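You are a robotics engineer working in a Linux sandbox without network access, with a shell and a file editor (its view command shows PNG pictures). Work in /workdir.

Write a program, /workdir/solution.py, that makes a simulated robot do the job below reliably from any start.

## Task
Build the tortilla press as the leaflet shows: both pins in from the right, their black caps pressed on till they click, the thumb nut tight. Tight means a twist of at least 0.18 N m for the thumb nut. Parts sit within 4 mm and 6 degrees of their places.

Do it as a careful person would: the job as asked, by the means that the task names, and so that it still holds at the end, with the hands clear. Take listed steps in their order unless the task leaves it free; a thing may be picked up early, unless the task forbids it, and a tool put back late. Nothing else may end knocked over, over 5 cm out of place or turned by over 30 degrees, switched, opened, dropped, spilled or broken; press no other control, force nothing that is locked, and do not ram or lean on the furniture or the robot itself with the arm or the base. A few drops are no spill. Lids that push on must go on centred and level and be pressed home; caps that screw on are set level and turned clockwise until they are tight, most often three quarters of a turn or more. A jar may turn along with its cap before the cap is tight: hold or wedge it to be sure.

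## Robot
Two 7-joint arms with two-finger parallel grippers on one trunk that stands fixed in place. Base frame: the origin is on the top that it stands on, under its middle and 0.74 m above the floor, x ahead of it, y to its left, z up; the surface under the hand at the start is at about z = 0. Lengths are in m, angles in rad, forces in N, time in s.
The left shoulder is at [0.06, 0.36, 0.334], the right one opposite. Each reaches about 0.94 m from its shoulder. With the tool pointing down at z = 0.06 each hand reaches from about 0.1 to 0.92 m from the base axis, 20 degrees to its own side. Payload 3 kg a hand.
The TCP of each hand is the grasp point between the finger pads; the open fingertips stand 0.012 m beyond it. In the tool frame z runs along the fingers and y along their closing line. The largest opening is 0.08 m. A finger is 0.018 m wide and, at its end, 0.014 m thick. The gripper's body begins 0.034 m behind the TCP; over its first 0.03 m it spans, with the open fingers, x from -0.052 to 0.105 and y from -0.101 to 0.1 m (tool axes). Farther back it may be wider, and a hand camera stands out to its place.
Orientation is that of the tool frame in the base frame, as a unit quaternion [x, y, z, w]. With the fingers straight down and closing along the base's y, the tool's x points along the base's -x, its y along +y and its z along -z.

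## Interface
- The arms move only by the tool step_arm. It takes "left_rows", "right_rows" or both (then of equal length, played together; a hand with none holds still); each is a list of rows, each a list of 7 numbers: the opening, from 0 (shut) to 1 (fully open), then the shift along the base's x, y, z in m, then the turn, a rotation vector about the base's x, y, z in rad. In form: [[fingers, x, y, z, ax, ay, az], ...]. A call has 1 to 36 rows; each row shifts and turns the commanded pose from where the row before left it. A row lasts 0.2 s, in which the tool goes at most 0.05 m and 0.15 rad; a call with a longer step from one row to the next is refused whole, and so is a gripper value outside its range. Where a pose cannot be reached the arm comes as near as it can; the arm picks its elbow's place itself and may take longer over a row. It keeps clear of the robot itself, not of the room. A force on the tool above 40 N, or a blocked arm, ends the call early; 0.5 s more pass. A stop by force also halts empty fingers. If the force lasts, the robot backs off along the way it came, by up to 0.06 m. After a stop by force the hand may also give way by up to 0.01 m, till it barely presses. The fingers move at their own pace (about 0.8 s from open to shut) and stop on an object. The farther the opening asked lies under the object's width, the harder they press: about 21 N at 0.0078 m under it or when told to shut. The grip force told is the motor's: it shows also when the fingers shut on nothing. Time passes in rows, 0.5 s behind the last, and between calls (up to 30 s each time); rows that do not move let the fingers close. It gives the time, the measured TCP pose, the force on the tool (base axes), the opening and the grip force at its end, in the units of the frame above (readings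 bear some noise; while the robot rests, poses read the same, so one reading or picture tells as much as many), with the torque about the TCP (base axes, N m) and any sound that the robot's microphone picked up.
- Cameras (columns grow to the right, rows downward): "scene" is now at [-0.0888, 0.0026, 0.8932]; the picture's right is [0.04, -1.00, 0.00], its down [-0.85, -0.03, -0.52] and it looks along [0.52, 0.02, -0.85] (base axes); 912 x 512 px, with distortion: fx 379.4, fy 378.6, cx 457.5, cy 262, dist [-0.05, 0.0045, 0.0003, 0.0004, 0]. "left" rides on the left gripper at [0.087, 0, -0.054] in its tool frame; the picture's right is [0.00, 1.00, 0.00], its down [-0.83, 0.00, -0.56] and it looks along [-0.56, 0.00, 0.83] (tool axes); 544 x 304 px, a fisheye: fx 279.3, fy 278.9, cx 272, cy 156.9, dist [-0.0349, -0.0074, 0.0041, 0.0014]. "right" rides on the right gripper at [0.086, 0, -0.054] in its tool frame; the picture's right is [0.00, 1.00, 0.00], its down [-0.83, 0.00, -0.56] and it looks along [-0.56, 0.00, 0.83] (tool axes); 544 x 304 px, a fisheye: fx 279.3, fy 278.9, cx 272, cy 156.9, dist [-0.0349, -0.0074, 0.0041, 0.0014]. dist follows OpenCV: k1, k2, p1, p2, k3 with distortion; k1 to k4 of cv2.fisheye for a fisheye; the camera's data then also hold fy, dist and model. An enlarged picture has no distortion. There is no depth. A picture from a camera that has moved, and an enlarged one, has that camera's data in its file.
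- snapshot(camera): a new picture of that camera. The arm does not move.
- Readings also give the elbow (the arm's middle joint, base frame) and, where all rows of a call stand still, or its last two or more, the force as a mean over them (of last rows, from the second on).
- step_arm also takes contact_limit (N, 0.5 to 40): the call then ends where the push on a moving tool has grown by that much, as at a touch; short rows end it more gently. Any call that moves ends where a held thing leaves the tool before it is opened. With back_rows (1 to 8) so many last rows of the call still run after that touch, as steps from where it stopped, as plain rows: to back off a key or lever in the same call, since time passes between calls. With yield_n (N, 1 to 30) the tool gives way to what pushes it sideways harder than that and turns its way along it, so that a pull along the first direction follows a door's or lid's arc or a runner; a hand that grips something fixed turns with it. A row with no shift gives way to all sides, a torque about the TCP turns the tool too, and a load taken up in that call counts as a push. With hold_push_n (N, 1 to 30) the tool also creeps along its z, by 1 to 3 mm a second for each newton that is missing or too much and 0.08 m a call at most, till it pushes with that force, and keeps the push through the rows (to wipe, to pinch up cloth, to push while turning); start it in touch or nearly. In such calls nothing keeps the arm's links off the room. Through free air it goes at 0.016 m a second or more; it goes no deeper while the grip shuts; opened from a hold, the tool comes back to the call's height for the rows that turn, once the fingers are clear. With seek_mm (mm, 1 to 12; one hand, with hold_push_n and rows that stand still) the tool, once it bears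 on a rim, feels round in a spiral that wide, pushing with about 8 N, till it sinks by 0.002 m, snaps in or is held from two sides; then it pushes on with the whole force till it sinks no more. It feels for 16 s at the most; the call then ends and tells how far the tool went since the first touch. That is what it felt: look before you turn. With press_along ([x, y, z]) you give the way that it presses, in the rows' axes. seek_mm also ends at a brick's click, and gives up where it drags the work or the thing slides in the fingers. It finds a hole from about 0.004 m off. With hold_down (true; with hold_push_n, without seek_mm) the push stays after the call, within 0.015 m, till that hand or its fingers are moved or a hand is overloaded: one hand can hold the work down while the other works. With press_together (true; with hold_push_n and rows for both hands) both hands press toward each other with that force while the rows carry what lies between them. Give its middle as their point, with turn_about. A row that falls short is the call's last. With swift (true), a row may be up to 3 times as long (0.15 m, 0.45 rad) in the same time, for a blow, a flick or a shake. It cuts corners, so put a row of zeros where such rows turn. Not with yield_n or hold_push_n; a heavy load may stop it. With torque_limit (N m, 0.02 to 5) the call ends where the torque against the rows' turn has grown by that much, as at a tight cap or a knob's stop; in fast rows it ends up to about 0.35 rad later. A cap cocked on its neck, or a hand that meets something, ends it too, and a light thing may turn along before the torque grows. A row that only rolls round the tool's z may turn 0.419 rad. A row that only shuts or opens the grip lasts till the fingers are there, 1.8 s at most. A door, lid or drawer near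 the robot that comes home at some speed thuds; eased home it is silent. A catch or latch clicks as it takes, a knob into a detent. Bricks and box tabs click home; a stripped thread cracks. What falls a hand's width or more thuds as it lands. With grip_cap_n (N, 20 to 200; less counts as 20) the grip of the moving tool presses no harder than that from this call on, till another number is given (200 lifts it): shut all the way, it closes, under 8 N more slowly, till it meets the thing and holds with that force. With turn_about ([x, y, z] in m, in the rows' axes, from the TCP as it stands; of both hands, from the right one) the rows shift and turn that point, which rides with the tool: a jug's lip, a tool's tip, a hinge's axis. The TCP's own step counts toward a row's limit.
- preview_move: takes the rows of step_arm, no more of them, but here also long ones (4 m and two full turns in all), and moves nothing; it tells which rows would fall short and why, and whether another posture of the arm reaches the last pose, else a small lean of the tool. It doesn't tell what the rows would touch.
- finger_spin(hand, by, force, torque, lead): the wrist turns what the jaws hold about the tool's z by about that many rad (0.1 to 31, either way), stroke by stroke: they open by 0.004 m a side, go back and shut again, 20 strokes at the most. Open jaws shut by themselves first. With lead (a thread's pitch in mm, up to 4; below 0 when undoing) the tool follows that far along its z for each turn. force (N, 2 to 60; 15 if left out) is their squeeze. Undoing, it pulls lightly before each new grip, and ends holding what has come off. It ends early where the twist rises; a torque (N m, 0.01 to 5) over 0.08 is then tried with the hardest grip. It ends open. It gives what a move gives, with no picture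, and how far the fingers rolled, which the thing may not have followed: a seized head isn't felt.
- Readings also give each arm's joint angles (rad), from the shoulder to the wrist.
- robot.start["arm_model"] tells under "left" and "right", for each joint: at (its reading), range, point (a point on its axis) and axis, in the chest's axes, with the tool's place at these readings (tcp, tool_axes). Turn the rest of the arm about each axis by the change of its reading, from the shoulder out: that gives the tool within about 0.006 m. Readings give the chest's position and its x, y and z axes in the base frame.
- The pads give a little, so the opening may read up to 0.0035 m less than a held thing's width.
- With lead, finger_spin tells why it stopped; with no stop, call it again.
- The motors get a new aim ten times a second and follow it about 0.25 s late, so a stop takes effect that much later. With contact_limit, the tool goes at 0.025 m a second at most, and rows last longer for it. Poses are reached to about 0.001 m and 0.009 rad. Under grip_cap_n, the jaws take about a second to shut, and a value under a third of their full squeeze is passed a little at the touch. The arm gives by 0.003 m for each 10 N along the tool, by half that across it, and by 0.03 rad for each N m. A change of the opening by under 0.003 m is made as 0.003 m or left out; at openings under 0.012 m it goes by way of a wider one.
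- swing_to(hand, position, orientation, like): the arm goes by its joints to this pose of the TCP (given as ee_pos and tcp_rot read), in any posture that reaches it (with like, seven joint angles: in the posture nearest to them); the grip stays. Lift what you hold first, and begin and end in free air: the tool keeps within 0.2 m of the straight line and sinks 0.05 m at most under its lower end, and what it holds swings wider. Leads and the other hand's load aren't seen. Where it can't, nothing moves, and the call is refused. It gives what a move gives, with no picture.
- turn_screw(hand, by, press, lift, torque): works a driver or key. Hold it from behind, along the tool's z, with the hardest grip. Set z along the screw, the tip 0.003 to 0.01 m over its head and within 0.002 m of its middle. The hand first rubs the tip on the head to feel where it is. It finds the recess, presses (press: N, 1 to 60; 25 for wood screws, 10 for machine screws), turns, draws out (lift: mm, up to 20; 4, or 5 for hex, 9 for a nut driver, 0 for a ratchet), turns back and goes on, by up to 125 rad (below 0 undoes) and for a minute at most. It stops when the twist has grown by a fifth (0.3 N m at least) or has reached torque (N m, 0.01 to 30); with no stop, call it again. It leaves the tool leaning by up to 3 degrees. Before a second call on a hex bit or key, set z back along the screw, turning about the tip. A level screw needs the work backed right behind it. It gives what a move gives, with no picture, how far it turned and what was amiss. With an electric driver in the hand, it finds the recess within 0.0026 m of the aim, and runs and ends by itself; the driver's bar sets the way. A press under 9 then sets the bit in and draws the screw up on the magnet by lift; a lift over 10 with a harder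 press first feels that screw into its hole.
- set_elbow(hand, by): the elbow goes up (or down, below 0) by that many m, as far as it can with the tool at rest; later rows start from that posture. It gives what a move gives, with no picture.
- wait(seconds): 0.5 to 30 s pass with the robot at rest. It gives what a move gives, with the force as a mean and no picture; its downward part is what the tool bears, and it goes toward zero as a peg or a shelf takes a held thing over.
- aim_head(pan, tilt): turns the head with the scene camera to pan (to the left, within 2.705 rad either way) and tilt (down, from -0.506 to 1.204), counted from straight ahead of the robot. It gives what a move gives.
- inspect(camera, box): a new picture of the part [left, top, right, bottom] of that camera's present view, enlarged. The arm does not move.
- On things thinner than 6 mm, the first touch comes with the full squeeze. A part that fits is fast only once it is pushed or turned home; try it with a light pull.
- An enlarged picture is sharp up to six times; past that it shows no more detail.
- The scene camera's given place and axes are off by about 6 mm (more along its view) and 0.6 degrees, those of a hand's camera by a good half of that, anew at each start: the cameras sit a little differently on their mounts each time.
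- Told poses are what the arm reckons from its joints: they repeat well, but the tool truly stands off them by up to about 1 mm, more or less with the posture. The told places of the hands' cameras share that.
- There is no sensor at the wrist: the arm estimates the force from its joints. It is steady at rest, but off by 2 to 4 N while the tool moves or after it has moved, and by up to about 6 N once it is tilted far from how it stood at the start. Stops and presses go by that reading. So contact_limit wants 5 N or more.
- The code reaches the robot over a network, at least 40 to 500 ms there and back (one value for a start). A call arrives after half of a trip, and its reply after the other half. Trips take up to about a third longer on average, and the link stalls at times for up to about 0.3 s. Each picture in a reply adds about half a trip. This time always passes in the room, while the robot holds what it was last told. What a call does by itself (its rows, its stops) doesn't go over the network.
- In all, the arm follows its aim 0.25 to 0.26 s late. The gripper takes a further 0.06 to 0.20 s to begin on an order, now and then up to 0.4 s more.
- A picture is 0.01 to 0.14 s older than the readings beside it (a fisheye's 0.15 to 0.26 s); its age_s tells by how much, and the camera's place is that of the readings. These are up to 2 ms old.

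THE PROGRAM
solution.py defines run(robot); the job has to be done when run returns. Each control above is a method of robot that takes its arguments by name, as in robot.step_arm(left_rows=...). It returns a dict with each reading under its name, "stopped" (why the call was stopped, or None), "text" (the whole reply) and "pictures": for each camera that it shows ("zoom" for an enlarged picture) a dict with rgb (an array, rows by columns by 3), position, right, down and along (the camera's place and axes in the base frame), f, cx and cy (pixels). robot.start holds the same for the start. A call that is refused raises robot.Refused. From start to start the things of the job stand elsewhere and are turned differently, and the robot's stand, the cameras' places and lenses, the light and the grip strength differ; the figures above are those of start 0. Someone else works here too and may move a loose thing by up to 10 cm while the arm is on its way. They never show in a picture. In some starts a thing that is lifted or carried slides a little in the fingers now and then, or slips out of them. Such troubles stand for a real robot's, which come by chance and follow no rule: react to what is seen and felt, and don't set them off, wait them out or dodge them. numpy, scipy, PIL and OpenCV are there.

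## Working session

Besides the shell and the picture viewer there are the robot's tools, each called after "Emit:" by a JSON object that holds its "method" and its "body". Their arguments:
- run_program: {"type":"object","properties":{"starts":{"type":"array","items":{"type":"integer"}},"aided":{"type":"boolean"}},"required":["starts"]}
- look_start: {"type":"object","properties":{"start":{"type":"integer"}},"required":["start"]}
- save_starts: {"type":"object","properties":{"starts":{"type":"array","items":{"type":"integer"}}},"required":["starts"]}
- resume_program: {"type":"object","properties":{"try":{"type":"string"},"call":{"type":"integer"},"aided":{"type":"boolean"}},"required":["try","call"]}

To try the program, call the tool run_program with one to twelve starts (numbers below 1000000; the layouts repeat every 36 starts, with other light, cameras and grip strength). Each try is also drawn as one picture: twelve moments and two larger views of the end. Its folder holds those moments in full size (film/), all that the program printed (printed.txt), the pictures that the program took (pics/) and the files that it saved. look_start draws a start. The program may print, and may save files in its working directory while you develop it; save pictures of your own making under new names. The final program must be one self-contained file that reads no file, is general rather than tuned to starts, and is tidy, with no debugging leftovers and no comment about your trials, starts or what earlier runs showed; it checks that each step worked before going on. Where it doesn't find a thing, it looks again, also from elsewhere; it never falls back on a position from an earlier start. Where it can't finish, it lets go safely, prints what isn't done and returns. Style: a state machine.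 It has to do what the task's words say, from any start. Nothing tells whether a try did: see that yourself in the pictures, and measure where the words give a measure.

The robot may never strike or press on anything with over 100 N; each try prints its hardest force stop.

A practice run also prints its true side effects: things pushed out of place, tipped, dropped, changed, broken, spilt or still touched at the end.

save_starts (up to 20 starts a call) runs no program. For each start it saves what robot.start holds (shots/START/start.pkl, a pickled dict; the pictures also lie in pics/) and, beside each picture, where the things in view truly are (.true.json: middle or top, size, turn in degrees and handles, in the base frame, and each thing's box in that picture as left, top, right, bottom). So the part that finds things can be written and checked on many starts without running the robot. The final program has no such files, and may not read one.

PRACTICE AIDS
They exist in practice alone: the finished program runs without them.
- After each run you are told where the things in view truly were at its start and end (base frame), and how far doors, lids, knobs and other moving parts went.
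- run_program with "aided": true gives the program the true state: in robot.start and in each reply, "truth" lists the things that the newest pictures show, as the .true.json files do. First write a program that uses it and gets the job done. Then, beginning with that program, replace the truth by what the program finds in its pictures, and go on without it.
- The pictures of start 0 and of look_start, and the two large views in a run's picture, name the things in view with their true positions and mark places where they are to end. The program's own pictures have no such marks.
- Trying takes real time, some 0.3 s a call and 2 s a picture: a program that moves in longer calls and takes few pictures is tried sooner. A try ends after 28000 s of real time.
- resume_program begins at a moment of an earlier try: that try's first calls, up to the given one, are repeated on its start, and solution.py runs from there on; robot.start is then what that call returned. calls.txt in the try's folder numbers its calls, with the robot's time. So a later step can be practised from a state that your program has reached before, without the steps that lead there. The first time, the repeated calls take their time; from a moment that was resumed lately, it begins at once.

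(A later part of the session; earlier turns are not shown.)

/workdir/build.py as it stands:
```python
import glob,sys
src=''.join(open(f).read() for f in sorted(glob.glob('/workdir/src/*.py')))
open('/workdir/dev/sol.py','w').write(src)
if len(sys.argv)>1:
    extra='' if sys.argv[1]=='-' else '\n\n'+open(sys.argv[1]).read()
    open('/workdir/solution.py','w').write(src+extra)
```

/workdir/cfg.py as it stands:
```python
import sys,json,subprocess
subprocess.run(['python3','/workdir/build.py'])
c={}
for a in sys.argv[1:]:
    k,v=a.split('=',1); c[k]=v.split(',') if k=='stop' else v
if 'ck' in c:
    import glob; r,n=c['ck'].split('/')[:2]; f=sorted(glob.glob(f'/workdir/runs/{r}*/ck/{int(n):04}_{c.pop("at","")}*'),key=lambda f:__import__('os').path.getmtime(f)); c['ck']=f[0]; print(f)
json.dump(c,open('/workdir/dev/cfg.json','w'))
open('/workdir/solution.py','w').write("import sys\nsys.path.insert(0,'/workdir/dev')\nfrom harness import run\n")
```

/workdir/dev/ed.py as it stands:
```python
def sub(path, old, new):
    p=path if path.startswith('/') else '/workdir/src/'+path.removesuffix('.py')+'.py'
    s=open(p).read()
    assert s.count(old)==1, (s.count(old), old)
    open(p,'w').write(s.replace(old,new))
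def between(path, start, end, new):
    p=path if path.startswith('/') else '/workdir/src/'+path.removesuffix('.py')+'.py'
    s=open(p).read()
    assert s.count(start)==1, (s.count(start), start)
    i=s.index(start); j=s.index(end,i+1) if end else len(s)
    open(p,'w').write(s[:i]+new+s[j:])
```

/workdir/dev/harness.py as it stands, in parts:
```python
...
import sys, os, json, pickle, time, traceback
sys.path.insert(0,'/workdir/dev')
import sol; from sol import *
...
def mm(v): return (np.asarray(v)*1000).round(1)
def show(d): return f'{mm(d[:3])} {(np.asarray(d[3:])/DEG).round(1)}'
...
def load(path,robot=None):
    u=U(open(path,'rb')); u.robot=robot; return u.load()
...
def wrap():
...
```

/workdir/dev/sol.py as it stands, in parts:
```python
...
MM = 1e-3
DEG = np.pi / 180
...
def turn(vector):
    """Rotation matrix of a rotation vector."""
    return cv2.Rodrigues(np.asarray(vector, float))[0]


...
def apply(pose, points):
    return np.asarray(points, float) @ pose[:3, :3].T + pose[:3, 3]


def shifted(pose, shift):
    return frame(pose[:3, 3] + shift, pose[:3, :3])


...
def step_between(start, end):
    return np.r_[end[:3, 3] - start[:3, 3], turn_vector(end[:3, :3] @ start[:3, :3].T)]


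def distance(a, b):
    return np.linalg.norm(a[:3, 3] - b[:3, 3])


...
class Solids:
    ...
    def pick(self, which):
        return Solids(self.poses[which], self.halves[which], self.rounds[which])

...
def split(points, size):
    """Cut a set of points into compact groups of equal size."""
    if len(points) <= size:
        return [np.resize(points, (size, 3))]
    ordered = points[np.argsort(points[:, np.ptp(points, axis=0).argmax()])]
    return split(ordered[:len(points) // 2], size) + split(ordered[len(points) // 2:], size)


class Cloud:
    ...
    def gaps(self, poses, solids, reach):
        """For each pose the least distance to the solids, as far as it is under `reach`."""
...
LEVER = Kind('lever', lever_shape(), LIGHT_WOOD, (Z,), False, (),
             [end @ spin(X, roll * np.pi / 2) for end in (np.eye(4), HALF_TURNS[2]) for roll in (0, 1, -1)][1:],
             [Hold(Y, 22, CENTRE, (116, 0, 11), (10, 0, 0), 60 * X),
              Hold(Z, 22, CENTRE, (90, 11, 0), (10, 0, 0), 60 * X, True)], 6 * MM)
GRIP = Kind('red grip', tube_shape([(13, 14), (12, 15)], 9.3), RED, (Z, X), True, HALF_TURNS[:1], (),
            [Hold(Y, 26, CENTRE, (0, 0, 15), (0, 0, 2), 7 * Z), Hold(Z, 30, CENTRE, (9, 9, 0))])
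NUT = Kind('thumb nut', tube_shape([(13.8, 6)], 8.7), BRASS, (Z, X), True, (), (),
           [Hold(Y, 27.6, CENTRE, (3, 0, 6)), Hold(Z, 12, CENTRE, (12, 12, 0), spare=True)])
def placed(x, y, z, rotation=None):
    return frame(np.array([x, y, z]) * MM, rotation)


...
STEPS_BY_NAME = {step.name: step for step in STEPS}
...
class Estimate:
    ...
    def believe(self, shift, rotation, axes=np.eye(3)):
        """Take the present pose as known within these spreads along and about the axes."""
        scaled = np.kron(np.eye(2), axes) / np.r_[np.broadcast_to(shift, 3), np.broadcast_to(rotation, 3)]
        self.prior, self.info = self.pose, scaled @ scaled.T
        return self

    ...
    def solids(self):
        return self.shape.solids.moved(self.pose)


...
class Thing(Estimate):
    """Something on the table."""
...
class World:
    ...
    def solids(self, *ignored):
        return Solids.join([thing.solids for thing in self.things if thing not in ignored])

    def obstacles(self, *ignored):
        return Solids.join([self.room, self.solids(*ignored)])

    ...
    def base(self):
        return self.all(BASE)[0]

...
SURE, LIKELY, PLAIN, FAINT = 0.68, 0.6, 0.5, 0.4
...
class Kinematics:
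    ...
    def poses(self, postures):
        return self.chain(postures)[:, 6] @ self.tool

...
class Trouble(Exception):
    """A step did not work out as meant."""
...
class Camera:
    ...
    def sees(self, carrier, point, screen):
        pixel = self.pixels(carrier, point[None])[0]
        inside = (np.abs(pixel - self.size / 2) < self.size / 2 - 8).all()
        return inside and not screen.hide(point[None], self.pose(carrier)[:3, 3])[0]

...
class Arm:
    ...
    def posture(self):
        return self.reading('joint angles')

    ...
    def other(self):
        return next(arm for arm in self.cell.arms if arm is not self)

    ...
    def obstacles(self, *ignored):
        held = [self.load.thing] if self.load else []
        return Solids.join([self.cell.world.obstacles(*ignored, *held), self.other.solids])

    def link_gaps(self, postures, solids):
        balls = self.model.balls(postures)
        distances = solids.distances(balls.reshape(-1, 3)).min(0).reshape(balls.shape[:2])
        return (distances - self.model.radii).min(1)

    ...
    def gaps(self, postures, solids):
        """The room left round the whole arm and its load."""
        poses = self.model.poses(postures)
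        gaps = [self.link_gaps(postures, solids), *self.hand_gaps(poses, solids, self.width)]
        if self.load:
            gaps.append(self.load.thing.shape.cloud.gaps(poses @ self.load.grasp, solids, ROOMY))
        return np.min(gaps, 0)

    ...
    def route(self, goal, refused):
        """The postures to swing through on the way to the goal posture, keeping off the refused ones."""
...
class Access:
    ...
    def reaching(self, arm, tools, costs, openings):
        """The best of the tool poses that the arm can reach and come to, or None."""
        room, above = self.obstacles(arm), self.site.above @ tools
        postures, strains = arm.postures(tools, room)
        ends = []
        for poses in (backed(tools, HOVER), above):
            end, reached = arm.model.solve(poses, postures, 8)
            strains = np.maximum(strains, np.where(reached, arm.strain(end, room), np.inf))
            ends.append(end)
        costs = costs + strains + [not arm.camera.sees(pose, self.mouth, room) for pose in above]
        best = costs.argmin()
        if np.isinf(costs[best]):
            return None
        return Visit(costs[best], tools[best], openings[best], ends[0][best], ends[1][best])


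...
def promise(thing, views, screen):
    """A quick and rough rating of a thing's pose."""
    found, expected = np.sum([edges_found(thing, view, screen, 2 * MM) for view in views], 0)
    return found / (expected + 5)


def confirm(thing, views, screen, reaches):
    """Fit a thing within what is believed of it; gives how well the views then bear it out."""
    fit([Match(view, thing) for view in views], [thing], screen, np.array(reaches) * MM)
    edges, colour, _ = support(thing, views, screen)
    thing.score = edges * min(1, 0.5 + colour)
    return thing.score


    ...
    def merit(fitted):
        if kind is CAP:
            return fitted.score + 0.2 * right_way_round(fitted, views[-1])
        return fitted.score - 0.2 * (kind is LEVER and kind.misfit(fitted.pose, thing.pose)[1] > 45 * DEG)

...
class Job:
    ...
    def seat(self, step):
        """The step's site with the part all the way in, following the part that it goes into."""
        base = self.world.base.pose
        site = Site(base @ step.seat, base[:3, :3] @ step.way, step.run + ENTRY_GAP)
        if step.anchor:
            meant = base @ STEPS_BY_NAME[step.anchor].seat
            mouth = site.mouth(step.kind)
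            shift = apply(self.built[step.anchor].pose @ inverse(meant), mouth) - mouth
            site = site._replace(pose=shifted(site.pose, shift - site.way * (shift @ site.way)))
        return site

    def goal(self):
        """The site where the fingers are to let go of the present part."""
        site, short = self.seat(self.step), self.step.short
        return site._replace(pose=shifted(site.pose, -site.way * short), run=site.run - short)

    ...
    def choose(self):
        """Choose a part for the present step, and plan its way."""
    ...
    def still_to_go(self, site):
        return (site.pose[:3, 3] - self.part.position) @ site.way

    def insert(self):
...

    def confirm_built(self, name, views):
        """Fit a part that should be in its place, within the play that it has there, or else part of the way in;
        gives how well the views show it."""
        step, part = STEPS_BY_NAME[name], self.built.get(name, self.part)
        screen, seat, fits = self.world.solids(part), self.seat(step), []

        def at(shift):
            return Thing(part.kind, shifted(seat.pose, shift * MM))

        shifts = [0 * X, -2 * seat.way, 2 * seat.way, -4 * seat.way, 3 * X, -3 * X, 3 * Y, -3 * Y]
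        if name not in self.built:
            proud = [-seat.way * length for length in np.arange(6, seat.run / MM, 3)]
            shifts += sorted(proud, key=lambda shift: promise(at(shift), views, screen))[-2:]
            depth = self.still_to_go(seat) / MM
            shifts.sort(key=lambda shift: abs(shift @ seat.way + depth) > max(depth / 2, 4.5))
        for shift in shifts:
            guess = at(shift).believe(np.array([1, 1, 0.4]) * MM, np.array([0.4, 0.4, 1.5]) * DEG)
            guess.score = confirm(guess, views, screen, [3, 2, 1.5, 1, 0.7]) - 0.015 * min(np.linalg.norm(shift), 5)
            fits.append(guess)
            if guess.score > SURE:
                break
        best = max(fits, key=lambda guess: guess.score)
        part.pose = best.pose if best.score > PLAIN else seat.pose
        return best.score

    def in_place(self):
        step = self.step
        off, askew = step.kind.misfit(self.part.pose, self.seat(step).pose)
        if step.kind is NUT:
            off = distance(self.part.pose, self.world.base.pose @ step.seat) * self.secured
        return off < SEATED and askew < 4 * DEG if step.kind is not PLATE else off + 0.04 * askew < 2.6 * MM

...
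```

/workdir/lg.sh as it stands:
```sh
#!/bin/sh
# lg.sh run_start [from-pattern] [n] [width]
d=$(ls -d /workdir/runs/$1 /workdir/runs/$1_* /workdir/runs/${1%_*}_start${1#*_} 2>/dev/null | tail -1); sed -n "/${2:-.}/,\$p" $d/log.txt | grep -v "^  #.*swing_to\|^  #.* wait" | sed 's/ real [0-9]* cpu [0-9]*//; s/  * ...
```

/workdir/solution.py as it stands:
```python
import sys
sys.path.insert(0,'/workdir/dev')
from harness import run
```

View /workdir/v/a.png

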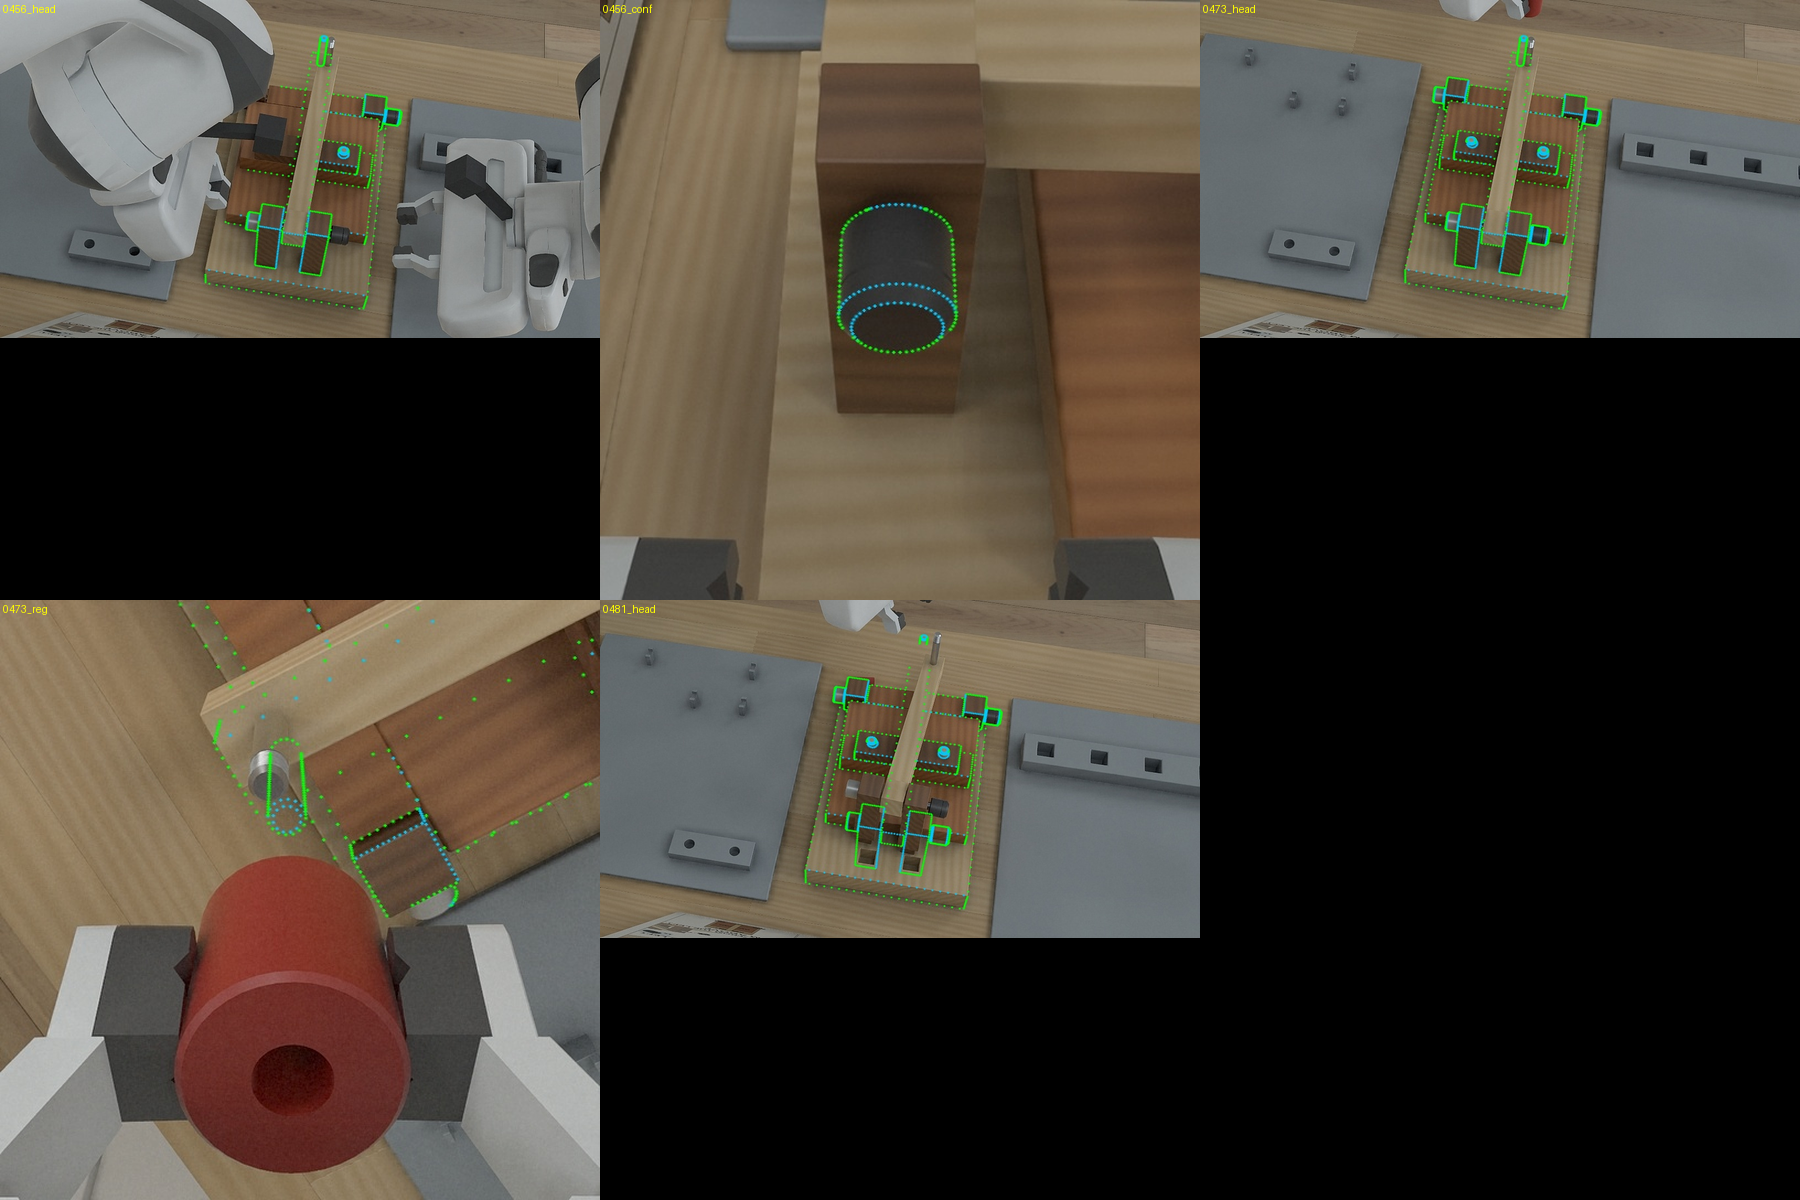

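```bash
cd /workdir; grep -n "^SURE\|^PLAIN\|FAINT\b.*=\|LIKELY.*=" src/*.py | head; python3 - <<'E'
import glob,re,collections
D=collections.defaultdict(list)
for r in sorted(glob.glob('runs/03[2-9]*')+glob.glob('runs/04*')):
    try: L=open(r+'/log.txt').read().split('\n')
    except: continue
    st=None; last=None
    for l in L:
        m=re.match(r'== #\d+ (\w+) \[(.*?)\]',l)
        if m:
            if st and st[0]=='line_up' and last: D[st[1]].append((last,r[5:]))
            st=m.groups(); last=None
        m=re.match(r'   confirm (.*?) (\d\.\d\d) .*off (\[.*?\]) (\[.*?\])',l)
        if m: last=(float(m[2]),re.sub(' +',' ',m[3]),re.sub(' +',' ',m[4]))
for k,v in D.items(): print(k,len(v),[ (x[0][0],x[1]) for x in sorted(v)[:4]])
for x in D['red grip']: print(x)
E
```

```text
src/40_find.py:7:SURE, LIKELY, PLAIN, FAINT = 0.68, 0.6, 0.5, 0.4
long pin 29 [(0.76, '041_start19'), (0.77, '032_start0'), (0.77, '035_start1'), (0.77, '035_start8')]
cap of the long pin 30 [(0.43, '032_start0'), (0.52, '034_start27'), (0.52, '032_start4'), (0.57, '039_start46')]
left dowel 27 [(0.65, '041_start17'), (0.66, '041_start2'), (0.67, '032_start4'), (0.67, '041_start15')]
right dowel 27 [(0.65, '039_start41'), (0.65, '032_start4'), (0.67, '035_start1'), (0.67, '039_start46')]
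pressure block 27 [(0.59, '041_start18'), (0.69, '041_start30'), (0.7, '034_start30'), (0.74, '038_start30')]
short pin 25 [(0.75, '032_start4'), (0.76, '032_start0'), (0.79, '035_start22'), (0.8, '041_start2')]
cap of the short pin 31 [(0.7, '032_start0'), (0.72, '035_start6'), (0.74, '039_start57'), (0.74, '041_start18')]
red grip 25 [(0.45, '041_start30'), (0.74, '039_start43'), (0.74, '032_start4'), (0.75, '032_start13')]
thumb nut 26 [(0.62, '041_start15'), (0.63, '035_start6'), (0.71, '040_start41'), (0.76, '041_start20')]
((0.82, '[ 0.2 0.6 -0.1]', '[-0.2 0.3 -0.1]'), '032_start0')
((0.75, '[-1.3 -0.2 0.6]', '[0.2 0.1 0.5]'), '032_start13')
((0.74, '[-1.4 -0. 0.1]', '[-0.5 0.3 0.1]'), '032_start4')
((0.78, '[-0.3 -0.2 -0.2]', '[-0.7 0.4 0.6]'), '034_start27')
((0.81, '[ 0.9 0. -0.5]', '[-0.1 -0.5 0.7]'), '035_start1')
((0.83, '[ 0.2 -0.7 0.1]', '[-0.2 0.1 0.4]'), '035_start14')
((0.78, '[-0.7 -0.1 0.6]', '[0.7 0.3 0.8]'), '035_start22')
((0.79, '[-0.5 -0.7 0.3]', '[-0.2 0. 0.6]'), '035_start6')
((0.79, '[-1.3 -0.3 0.5]', '[0.6 0.4 0.6]'), '035_start8')
((0.77, '[ 0.3 -0.8 0.3]', '[0.2 0.1 0.6]'), '039_start39')
((0.76, '[-0.3 -0.1 0.1]', '[-0.1 0.3 1. ]'), '039_start41')
((0.74, '[-0.4 -1.2 -0.2]', '[-0.9 0.6 0. ]'), '039_start43')
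((0.8, '[-0.7 0.1 0.3]', '[0. 0.3 1. ]'), '039_start45')
((0.82, '[ 0.6 -0.2 0.2]', '[-0.1 -0.1 0.3]'), '039_start46')
((0.75, '[0. 0.1 0.6]', '[0.4 0.3 0.9]'), '039_start47')
((0.82, '[-0.8 -0.4 0.1]', '[0. 0.2 0.2]'), '039_start48')
((0.79, '[-1.2 -0.5 0.5]', '[0.6 0.3 0.6]'), '039_start57')
((0.77, '[-0.4 -0. 0.2]', '[0.3 0.5 0.8]'), '041_start15')
((0.76, '[-0.7 -0.2 0.7]', '[0.9 0.3 0.7]'), '041_start16')
((0.78, '[-1.4 -0.3 0.8]', '[0. 0.4 0.7]'), '041_start17')
((0.79, '[-0.6 0. 0.8]', '[0.8 0.1 0.8]'), '041_start18')
((0.9, '[ 0.3 -0.1 0. ]', '[-0.1 -0. 0.9]'), '041_start19')
((0.75, '[-1.3 -0.4 0.4]', '[-0.5 0. 0.5]'), '041_start2')
((0.78, '[0. 0.3 0.2]', '[0.7 0.3 1. ]'), '041_start20')
((0.45, '[0. 0. 0.]', '[0. 0. 0.]'), '041_start30')
```

```bash
cd /workdir; cat > /tmp/e.py <<'E'
import sys; sys.path.insert(0,'/workdir/dev')
from ed import *
between('90_job',"    def confirm_built(self, name, views):","    def in_place(self):",'''    def likely_poses(self, step, merit):
        """Where a part that was put into the press may sit: within the play that it has, or part of the way in."""
        seat = self.seat(step)
        shifts = [0 * X, -2 * seat.way, 2 * seat.way, -4 * seat.way, 3 * X, -3 * X, 3 * Y, -3 * Y]
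        if step.name not in self.built:
            proud = [-seat.way * length for length in np.arange(6, seat.run / MM, 3)]
            shifts += sorted(proud, key=lambda shift: merit(shifted(seat.pose, shift * MM)))[-2:]
            depth = self.still_to_go(seat) / MM
            shifts.sort(key=lambda shift: abs(shift @ seat.way + depth) > max(depth / 2, 4.5))
        swung = [seat.pose @ placed(x - 104, 0, 0, turn(Z * yaw * DEG)) @ placed(104, 0, 0)
                 for x in (0, 3, -3) for yaw in np.arange(-6, 6.1, 0.5) if step.kind is LEVER]
        return sorted(swung, key=merit)[:-4:-1] + [shifted(seat.pose, shift * MM) for shift in shifts]

    def confirm_built(self, name, views):
        """Fit a part that should be in its place; gives how well the views show it."""
        step, part = STEPS_BY_NAME[name], self.built.get(name, self.part)
        screen, seat, fits = self.world.solids(part), self.seat(step).pose, []
        for pose in self.likely_poses(step, lambda pose: promise(Thing(part.kind, pose), views, screen)):
            guess = Thing(part.kind, pose).believe(np.array([1, 1, 0.4]) * MM, np.array([0.4, 0.4, 1.5]) * DEG)
            guess.score = confirm(guess, views, screen, [3, 2, 1.5, 1, 0.7]) - 15 * min(distance(pose, seat), 5 * MM)
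            fits.append(guess)
            if guess.score > SURE:
                break
        best = max(fits, key=lambda guess: guess.score)
        part.pose = best.pose if best.score > PLAIN else seat
        return best.score

''')
sub('90_job','''            if step.anchor:
                self.confirm_built(step.anchor, [*views, head])
            views[-1].screen''','''            if step.anchor and self.confirm_built(step.anchor, [*views, head]) < PLAIN and step.kind in (GRIP, NUT):
                self.risked = self.plan.place.tool
                raise Trouble(f'the {step.anchor} is not seen in its place')
            views[-1].screen''')
E
python3 /tmp/e.py; python3 build.py; cat > dev/t70.py <<'E'
import sys,glob; sys.path.insert(0,'/workdir/dev')
from harness import *
import harness
for f in sorted(glob.glob('/workdir/runs/041_start*/fits/*_conf.pkl')):
    if len(sys.argv)>1 and sys.argv[1] not in f: continue
    job,name,views=load(f)
    if name!='lever': continue
    t=time.time(); s=job.confirm_built(name,views); p=job.built.get(name,job.part); nom=job.world.base.pose@STEPS_BY_NAME[name].seat
    print(f[14:],job.step.name,f'{s:.2f}',show(step_between(nom,p.pose)),'stud',mm(apply(p.pose,[[.1027,0,.052]])[0]-apply(nom,[[.1027,0,.052]])[0]),f'{time.time()-t:.1f}s')
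E
python3 dev/t70.py start30 | cut -c1-150| head -7; python3 dev/t70.py start1 | cut -c1-150
```

```text
041_start30/fits/0389_conf.pkl lever 0.86 [-0.5 -0.7 -0.1] [-0.2  0.1  0.2] stud [-0.4 -0.2 -0.3] 0.4s
041_start30/fits/0473_conf.pkl red grip 0.73 [-0.9 -4.7  0.1] [ 0.2  0.3 -1.9] stud [-0.7 -8.2 -0.4] 0.4s
041_start30/fits/0476_conf.pkl red grip 0.69 [-0.8 -4.7  0.3] [ 0.4  0.3 -2. ] stud [-0.6 -8.6 -0.3] 0.5s
041_start15/fits/0367_conf.pkl lever 0.81 [ 0.3 -0.4 -0. ] [-0.3 -0.   0.2] stud [0.3 0.1 0.1] 0.4s
041_start15/fits/0448_conf.pkl red grip 0.80 [-0.6 -0.3  0.9] [0.2 0.  0.7] stud [-0.6  0.7  0.8] 0.5s
041_start15/fits/0451_conf.pkl red grip 0.74 [-0.3 -0.3  0.1] [-0.3  0.5  0.8] stud [ 0.1  1.5 -0.9] 0.5s
041_start15/fits/0454_conf.pkl red grip 0.75 [-0.3  0.   0.1] [0.1 0.5 0.9] stud [ 0.1  1.5 -0.8] 0.6s
041_start16/fits/0377_conf.pkl lever 0.83 [ 0.2 -0.3 -0.1] [-0.2  0.1 -0. ] stud [ 0.3 -0.1 -0.2] 0.4s
041_start16/fits/0462_conf.pkl red grip 0.79 [-0.7 -0.3  0.6] [0.3 0.1 0.6] stud [-0.7  0.4  0.5] 0.5s
041_start16/fits/0465_conf.pkl red grip 0.74 [-0.7 -0.2  0.7] [0.9 0.4 0.7] stud [-0.4  0.4  0.1] 0.6s
041_start17/fits/0409_conf.pkl lever 0.84 [ 0.2 -0.3 -0. ] [-0.3  0.1  0.1] stud [ 0.3  0.1 -0.1] 0.4s
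041_start17/fits/0491_conf.pkl red grip 0.80 [-1.3 -0.1  1.2] [0.4 0.1 0.5] stud [-1.1  0.4  1. ] 0.5s
041_start17/fits/0494_conf.pkl red grip 0.78 [-1.4 -0.3  0.8] [0.  0.4 0.7] stud [-1.1  0.8  0.2] 0.7s
041_start18/fits/0390_conf.pkl lever 0.84 [-0.1 -0.2  0.1] [-0.2  0.   0.2] stud [-0.1  0.3  0. ] 0.4s
041_start18/fits/0474_conf.pkl red grip 0.76 [-0.7 -0.   0.9] [0.3 0.  0.7] stud [-0.7  1.   0.9] 0.4s
041_start18/fits/0477_conf.pkl red grip 0.73 [-0.4  0.2  0.4] [-0.3  0.2  0.9] stud [-0.3  2.   0.2] 0.5s
041_start19/fits/0374_conf.pkl lever 0.81 [-0.1  0.4  0.1] [-0.1 -0.   0. ] stud [-0.1  0.5  0.1] 0.4s
041_start19/fits/0457_conf.pkl red grip 0.86 [ 0.1 -0.  -0. ] [-0.1  0.1  0.9] stud [ 0.2  1.7 -0.2] 0.3s
041_start19/fits/0460_conf.pkl red grip 0.89 [ 0.3 -0.   0. ] [-0.   0.   0.9] stud [0.3 1.7 0. ] 0.5s
```

```bash
cd /workdir; for s in 041_start19 041_start20 039_start46; do grep -B7 -A9 "no free way" runs/$s/log.txt | sed 's/ real [0-9]* cpu [0-9]*//; s/  */ /g; s/\[ /[/g' | cut -c1-150; echo; done
```

```text
 confirm left dowel 0.80 0.87/0.62/0.5 0.74/0.67/0.5 off [0.1 -0.7 0.4] [-0.1 0.1 -0. ]
== #289 tick_off [left dowel]
== #289 choose [right dowel]
 plan dowel [356.6 366.3 23.9] 3s right 1.6 g 0.7 (0, 1, 0, 0) pick 0.7/0 place 0.2/0 
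== #289 approach [right dowel]
 #290 t458 l swing_to -> [419.9 359.8 420.1] F[0. 0.5 -0.4] w26.2 
 #292 t460 r 1r [0. 0. 0.] -> [420.6 -359.8 419.9] F[-0.3 -0.7 1.1] w26.2 
PRINT Trouble: no free way for the right arm
== #292 recover [right dowel]
== #292 search [right dowel]
 #293 t464 l swing_to -> [396.7 366.6 167.8] F[0.4 -0.7 1.2] w26.2 
 #296 t471 l swing_to -> [430.5 366.1 154.1] F[-0.1 0.2 0.5] w26.2 
 resight dowel True 0.80 d [0.2 -0.4 0.1] [-0. -0. 0.] at [356.8 366. 24. ] [-0. 0. 1.]
== #298 choose [right dowel]
 plan dowel [356.8 366. 24. ] 3s right 1.6 g 0.7 (0, 1, 0, 0) pick 0.7/0 place 0.2/0 
== #298 approach [right dowel]
 #299 t481 l swing_to -> [419.8 360.2 420.2] F[0.2 0.4 -0.1] w26.2 

 confirm left dowel 0.80 0.85/0.76/0.5 0.75/0.72/0.5 off [-0.3 -1.7 1.8] [0.2 0.3 0. ]
== #292 tick_off [left dowel]
== #292 choose [right dowel]
 plan dowel [355.6 352. 23.9] 3s right 1.6 g 0.7 (0, 1, 0, 0) pick 0.7/0 place 0.2/0 
== #292 approach [right dowel]
 #293 t484 l swing_to -> [419.7 359.8 420.1] F[1. 2.5 -2.2] w26.3 
 #295 t486 r 1r [0. 0. 0.] -> [420.1 -360. 419.5] F[-0.8 -2.9 -0.8] w26.3 
PRINT Trouble: no free way for the right arm
== #295 recover [right dowel]
== #295 search [right dowel]
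 #296 t490 l swing_to -> [396.1 351.1 168.1] F[0.9 1.2 -1.1] w26.3 
 #299 t497 l swing_to -> [429.7 352.7 154.8] F[1.7 2.9 -0.9] w26.3 
 resight dowel True 0.83 d [0.6 -0.3 -0.2] [-0. 0. 0.] at [356.3 351.7 23.7] [0. 0. 1.]
== #301 choose [right dowel]
 plan dowel [356.3 351.7 23.7] 3s right 1.6 g 0.7 (0, 1, 0, 0) pick 0.7/0 place 0.2/0 
== #301 approach [right dowel]
 #302 t507 l swing_to -> [420. 359.8 419.8] F[1.3 1. -1. ] w26.3 

 confirm right short post 0.92 0.92/0.66/0.7 0.00/0.00/0.0 off [-0.3 -0.4 -0.2] [-0.4 -0.1 0.1]
== #145 tick_off [right short post]
== #145 choose [plate]
 plan plate [352.1 -318.3 16.6] 1s left 4.2 g 0.6 (0, 1, 0, 0) pick 2.0/1 place 1.7/0 
== #145 approach [plate]
 #146 t213 r swing_to -> [420.1 -360.3 419.9] F[1.1 0. 0.5] w41.5 
 #148 t216 l 1r [0. 0. 0.] -> [419.5 360.1 420. ] F[0.1 0.6 -0.2] w46.1 
PRINT Trouble: no free way for the left arm
== #148 recover [plate]
== #148 search [plate]
 #149 t223 r swing_to -> [440. -354.9 242.8] F[1. -1.3 2. ] w41.5 
 #152 t230 r swing_to -> [320.7 -305.2 260.3] F[1.6 -1.5 0.9] w41.5 
 resight plate True 0.79 d [-0.1 0.4 -0.7] [0. 0.6 -0. ] at [352. -317.9 15.9] [-0. 0. 1.]
== #154 choose [plate]
 plan plate [352. -317.9 15.9] 2s left 4.6 g 0.0 (0, -1, 350, 0) pick 0.9/10 place 0.4/10 [420. -215. 16.]
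== #154 approach [plate]
 #155 t235 r swing_to -> [419.8 -359.7 419.9] F[0. -0.1 0.6] w41.5 
```

```bash
cd /workdir; cat > dev/t71.py <<'E'
import sys,glob; sys.path.insert(0,'/workdir/dev')
from harness import *
for f in ['041_start19/ck/0292_recover','041_start20/ck/0295_recover','039_start46/ck/0148_recover']:
    job,_=load(f'/workdir/runs/{f}.pkl'); a=job.arm; goal=job.plan.pick.empty; so=a.obstacles()
    print(f,a.posture.round(2),goal.round(2),'gaps',mm(a.gaps(np.array([a.posture,goal]),so)),'link',mm(a.link_gaps(goal[None],so)),'other',mm(a.gaps(goal[None],a.other.solids)))
    tr=np.linspace(a.posture,goal,11); print('  ',mm(a.gaps(tr,so)),mm(a.gaps(tr,a.other.solids)))
    for k in range(4):
        t=time.time()
        try: r=a.route(goal,[]); print('  ok',len(r),[mm(a.model.poses(p)[0][:3,3]).round().tolist() for p in r],f'{time.time()-t:.1f}s')
        except Trouble as e: print('  ',e,f'{time.time()-t:.1f}s')
E
python3 dev/t71.py; ./lg.sh 041_19 "#298 approach" 8; grep -A8 "#298 approach" runs/041_start19/log.txt | cut -c1-120
```

```text
041_start19/ck/0292_recover [-0.   -0.63  0.    2.44  0.    1.33  0.  ] [ 0.98  1.11  0.37  0.96 -0.37  1.12 -0.77] gaps [30. 30.] link [30.4] other [30.]
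   [ 30.   30.   30.   30.   30.   30.   30.   29.2 -32.3 -44.2  30. ] [ 30.   30.   30.   30.   30.   30.   30.   29.2 -32.3 -44.2  30. ]
  ok 3 [[571.0, -22.0, 375.0], [614.0, 274.0, 86.0], [357.0, 366.0, 100.0]] 1.5s
   no free way for the right arm 2.9s
   no free way for the right arm 2.5s
  ok 3 [[736.0, 79.0, 243.0], [283.0, 374.0, 147.0], [357.0, 366.0, 100.0]] 2.3s
041_start20/ck/0295_recover [ 0.   -0.64  0.    2.44 -0.    1.33  0.  ] [ 0.95  1.04  0.37  1.1  -0.37  1.06 -0.77] gaps [30. 30.] link [30.9] other [30.]
   [ 30.   30.   30.   30.   30.   30.   30.   30.  -31.5 -28.8  30. ] [ 30.   30.   30.   30.   30.   30.   30.   30.  -31.5 -28.8  30. ]
  ok 3 [[520.0, 162.0, 312.0], [627.0, 254.0, 82.0], [356.0, 352.0, 100.0]] 1.3s
   no free way for the right arm 1.8s
   no free way for the right arm 2.3s
  ok 3 [[727.0, 61.0, 241.0], [266.0, 379.0, 167.0], [356.0, 352.0, 100.0]] 3.1s
039_start46/ck/0148_recover [ 0.   -0.64 -0.    2.44 -0.    1.33  0.01] [ 0.77  0.96  0.55  1.3  -0.53  1.02 -3.35] gaps [30.  13.9] link [13.9] other [13.9]
   [ 30.   30.   30.   30.   30.   30.   30.   30.  -14.3  -7.4  13.9] [ 30.   30.   30.   30.   30.   30.   30.   30.  -14.3  -7.4  13.9]
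  ok 2 [[484.0, -133.0, 287.0], [367.0, -318.0, 115.0]] 3.5s
   no free way for the left arm 4.6s
   no free way for the left arm 2.8s
  ok 3 [[435.0, 150.0, 152.0], [448.0, -309.0, 109.0], [367.0, -318.0, 115.0]] 1.0s
== #298 approach [right dowel]
 #301 t483 r 1r [0. 0. 0.] -> [420.6 -359.8 419.9] F[-0.4 -0.9 0.8] w26.2 
 resight dowel True 0.93 d [0.6 0.4 -0. ] [0. 0. -0.] at [357.4 366.4 24. ] [0. 0. 1.]
 #306 t494 r 6r [0.7 0.4 -30. ] -> [357.5 366.4 70.9] F[-0.9 -0.3 0.7] w26.2 
 resight dowel True 0.93 d [0. -0.1 0. ] [-0. 0. 0.] at [357.5 366.4 24. ] [0. 0. 1.]
== #307 grasp [right dowel]
 #308 t496 r 5r [0. 0. -30.] {'contact_limit': 8} -> [358. 366.5 40.6] F[-2. -0.3 1.5] w26.2 
 #309 t498 r 1r [0. 0. 0.] -> [357.9 366.5 40.6] F[-2.1 -0.1 1.6] w9.0 G29 
== #298 approach [right dowel] real 858 cpu 172
  #299 t481 l swing_to  -> [419.8 360.2 420.2] F[ 0.2  0.4 -0.1] w26.2 
  #301 t483 r 1r [0. 0. 0.]  -> [ 420.6 -359.8  419.9] F[-0.4 -0.9  0.8] w26.2 
  #302 t487 r swing_to  -> [364.1 -39.9 206.6] F[-1.1 -0.8  0.3] w26.2 
  #303 t490 r swing_to  -> [357.  366.  100.1] F[-1.2 -1.7 -0.2] w26.2 
   resight dowel True 0.93 d [ 0.6  0.4 -0. ] [ 0.  0. -0.] at [357.4 366.4  24. ] [0. 0. 1.]
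  #306 t494 r 6r [  0.7   0.4 -30. ]  -> [357.5 366.4  70.9] F[-0.9 -0.3  0.7] w26.2 
   resight dowel True 0.93 d [ 0.  -0.1  0. ] [-0.  0.  0.] at [357.5 366.4  24. ] [0. 0. 1.]
== #307 grasp [right dowel] real 875 cpu 174
```

```bash
cd /workdir; cat > /tmp/e.py <<'E'
import sys; sys.path.insert(0,'/workdir/dev')
from ed import *
sub('70_grasps','''        costs = costs + strains + [not arm.camera.sees(pose, self.mouth, room) for pose in above]
''','''        trespass = 12 * np.maximum(-arm.side * tools[:, 1, 3] - 0.15, 0)
        costs = costs + strains + trespass + [not arm.camera.sees(pose, self.mouth, room) for pose in above]
''')
E
python3 /tmp/e.py; python3 cfg.py keep=1; cat > dev/t72.py <<'E'
import sys,glob; sys.path.insert(0,'/workdir/dev')
from harness import *
wrap()
for f in ['041_start19/ck/0289_choose','041_start20/ck/0292_choose','039_start46/ck/0145_choose']:
    job,_=load(f'/workdir/runs/{f}.pkl'); job.choose()
E
python3 dev/t72.py; df -h /workdir | tail -1; du -sh runs
```

```text
   plan dowel [356.6 366.3  23.9] 2s left 1.9 g 0.7 (0, 1, 10, 0) pick 0.5/10 place 0.7/10  
   plan dowel [355.6 352.   23.9] 2s left 2.3 g 0.7 (0, 1, 10, 0) pick 0.9/10 place 0.7/10  
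   plan plate [ 352.1 -318.3   16.6] 0s right 4.3 g 0.6 (0, -1, 0, 0) pick 2.2/1 place 1.5/0  
/dev/vda        252G   20G   62G  25% /
19G	runs
```

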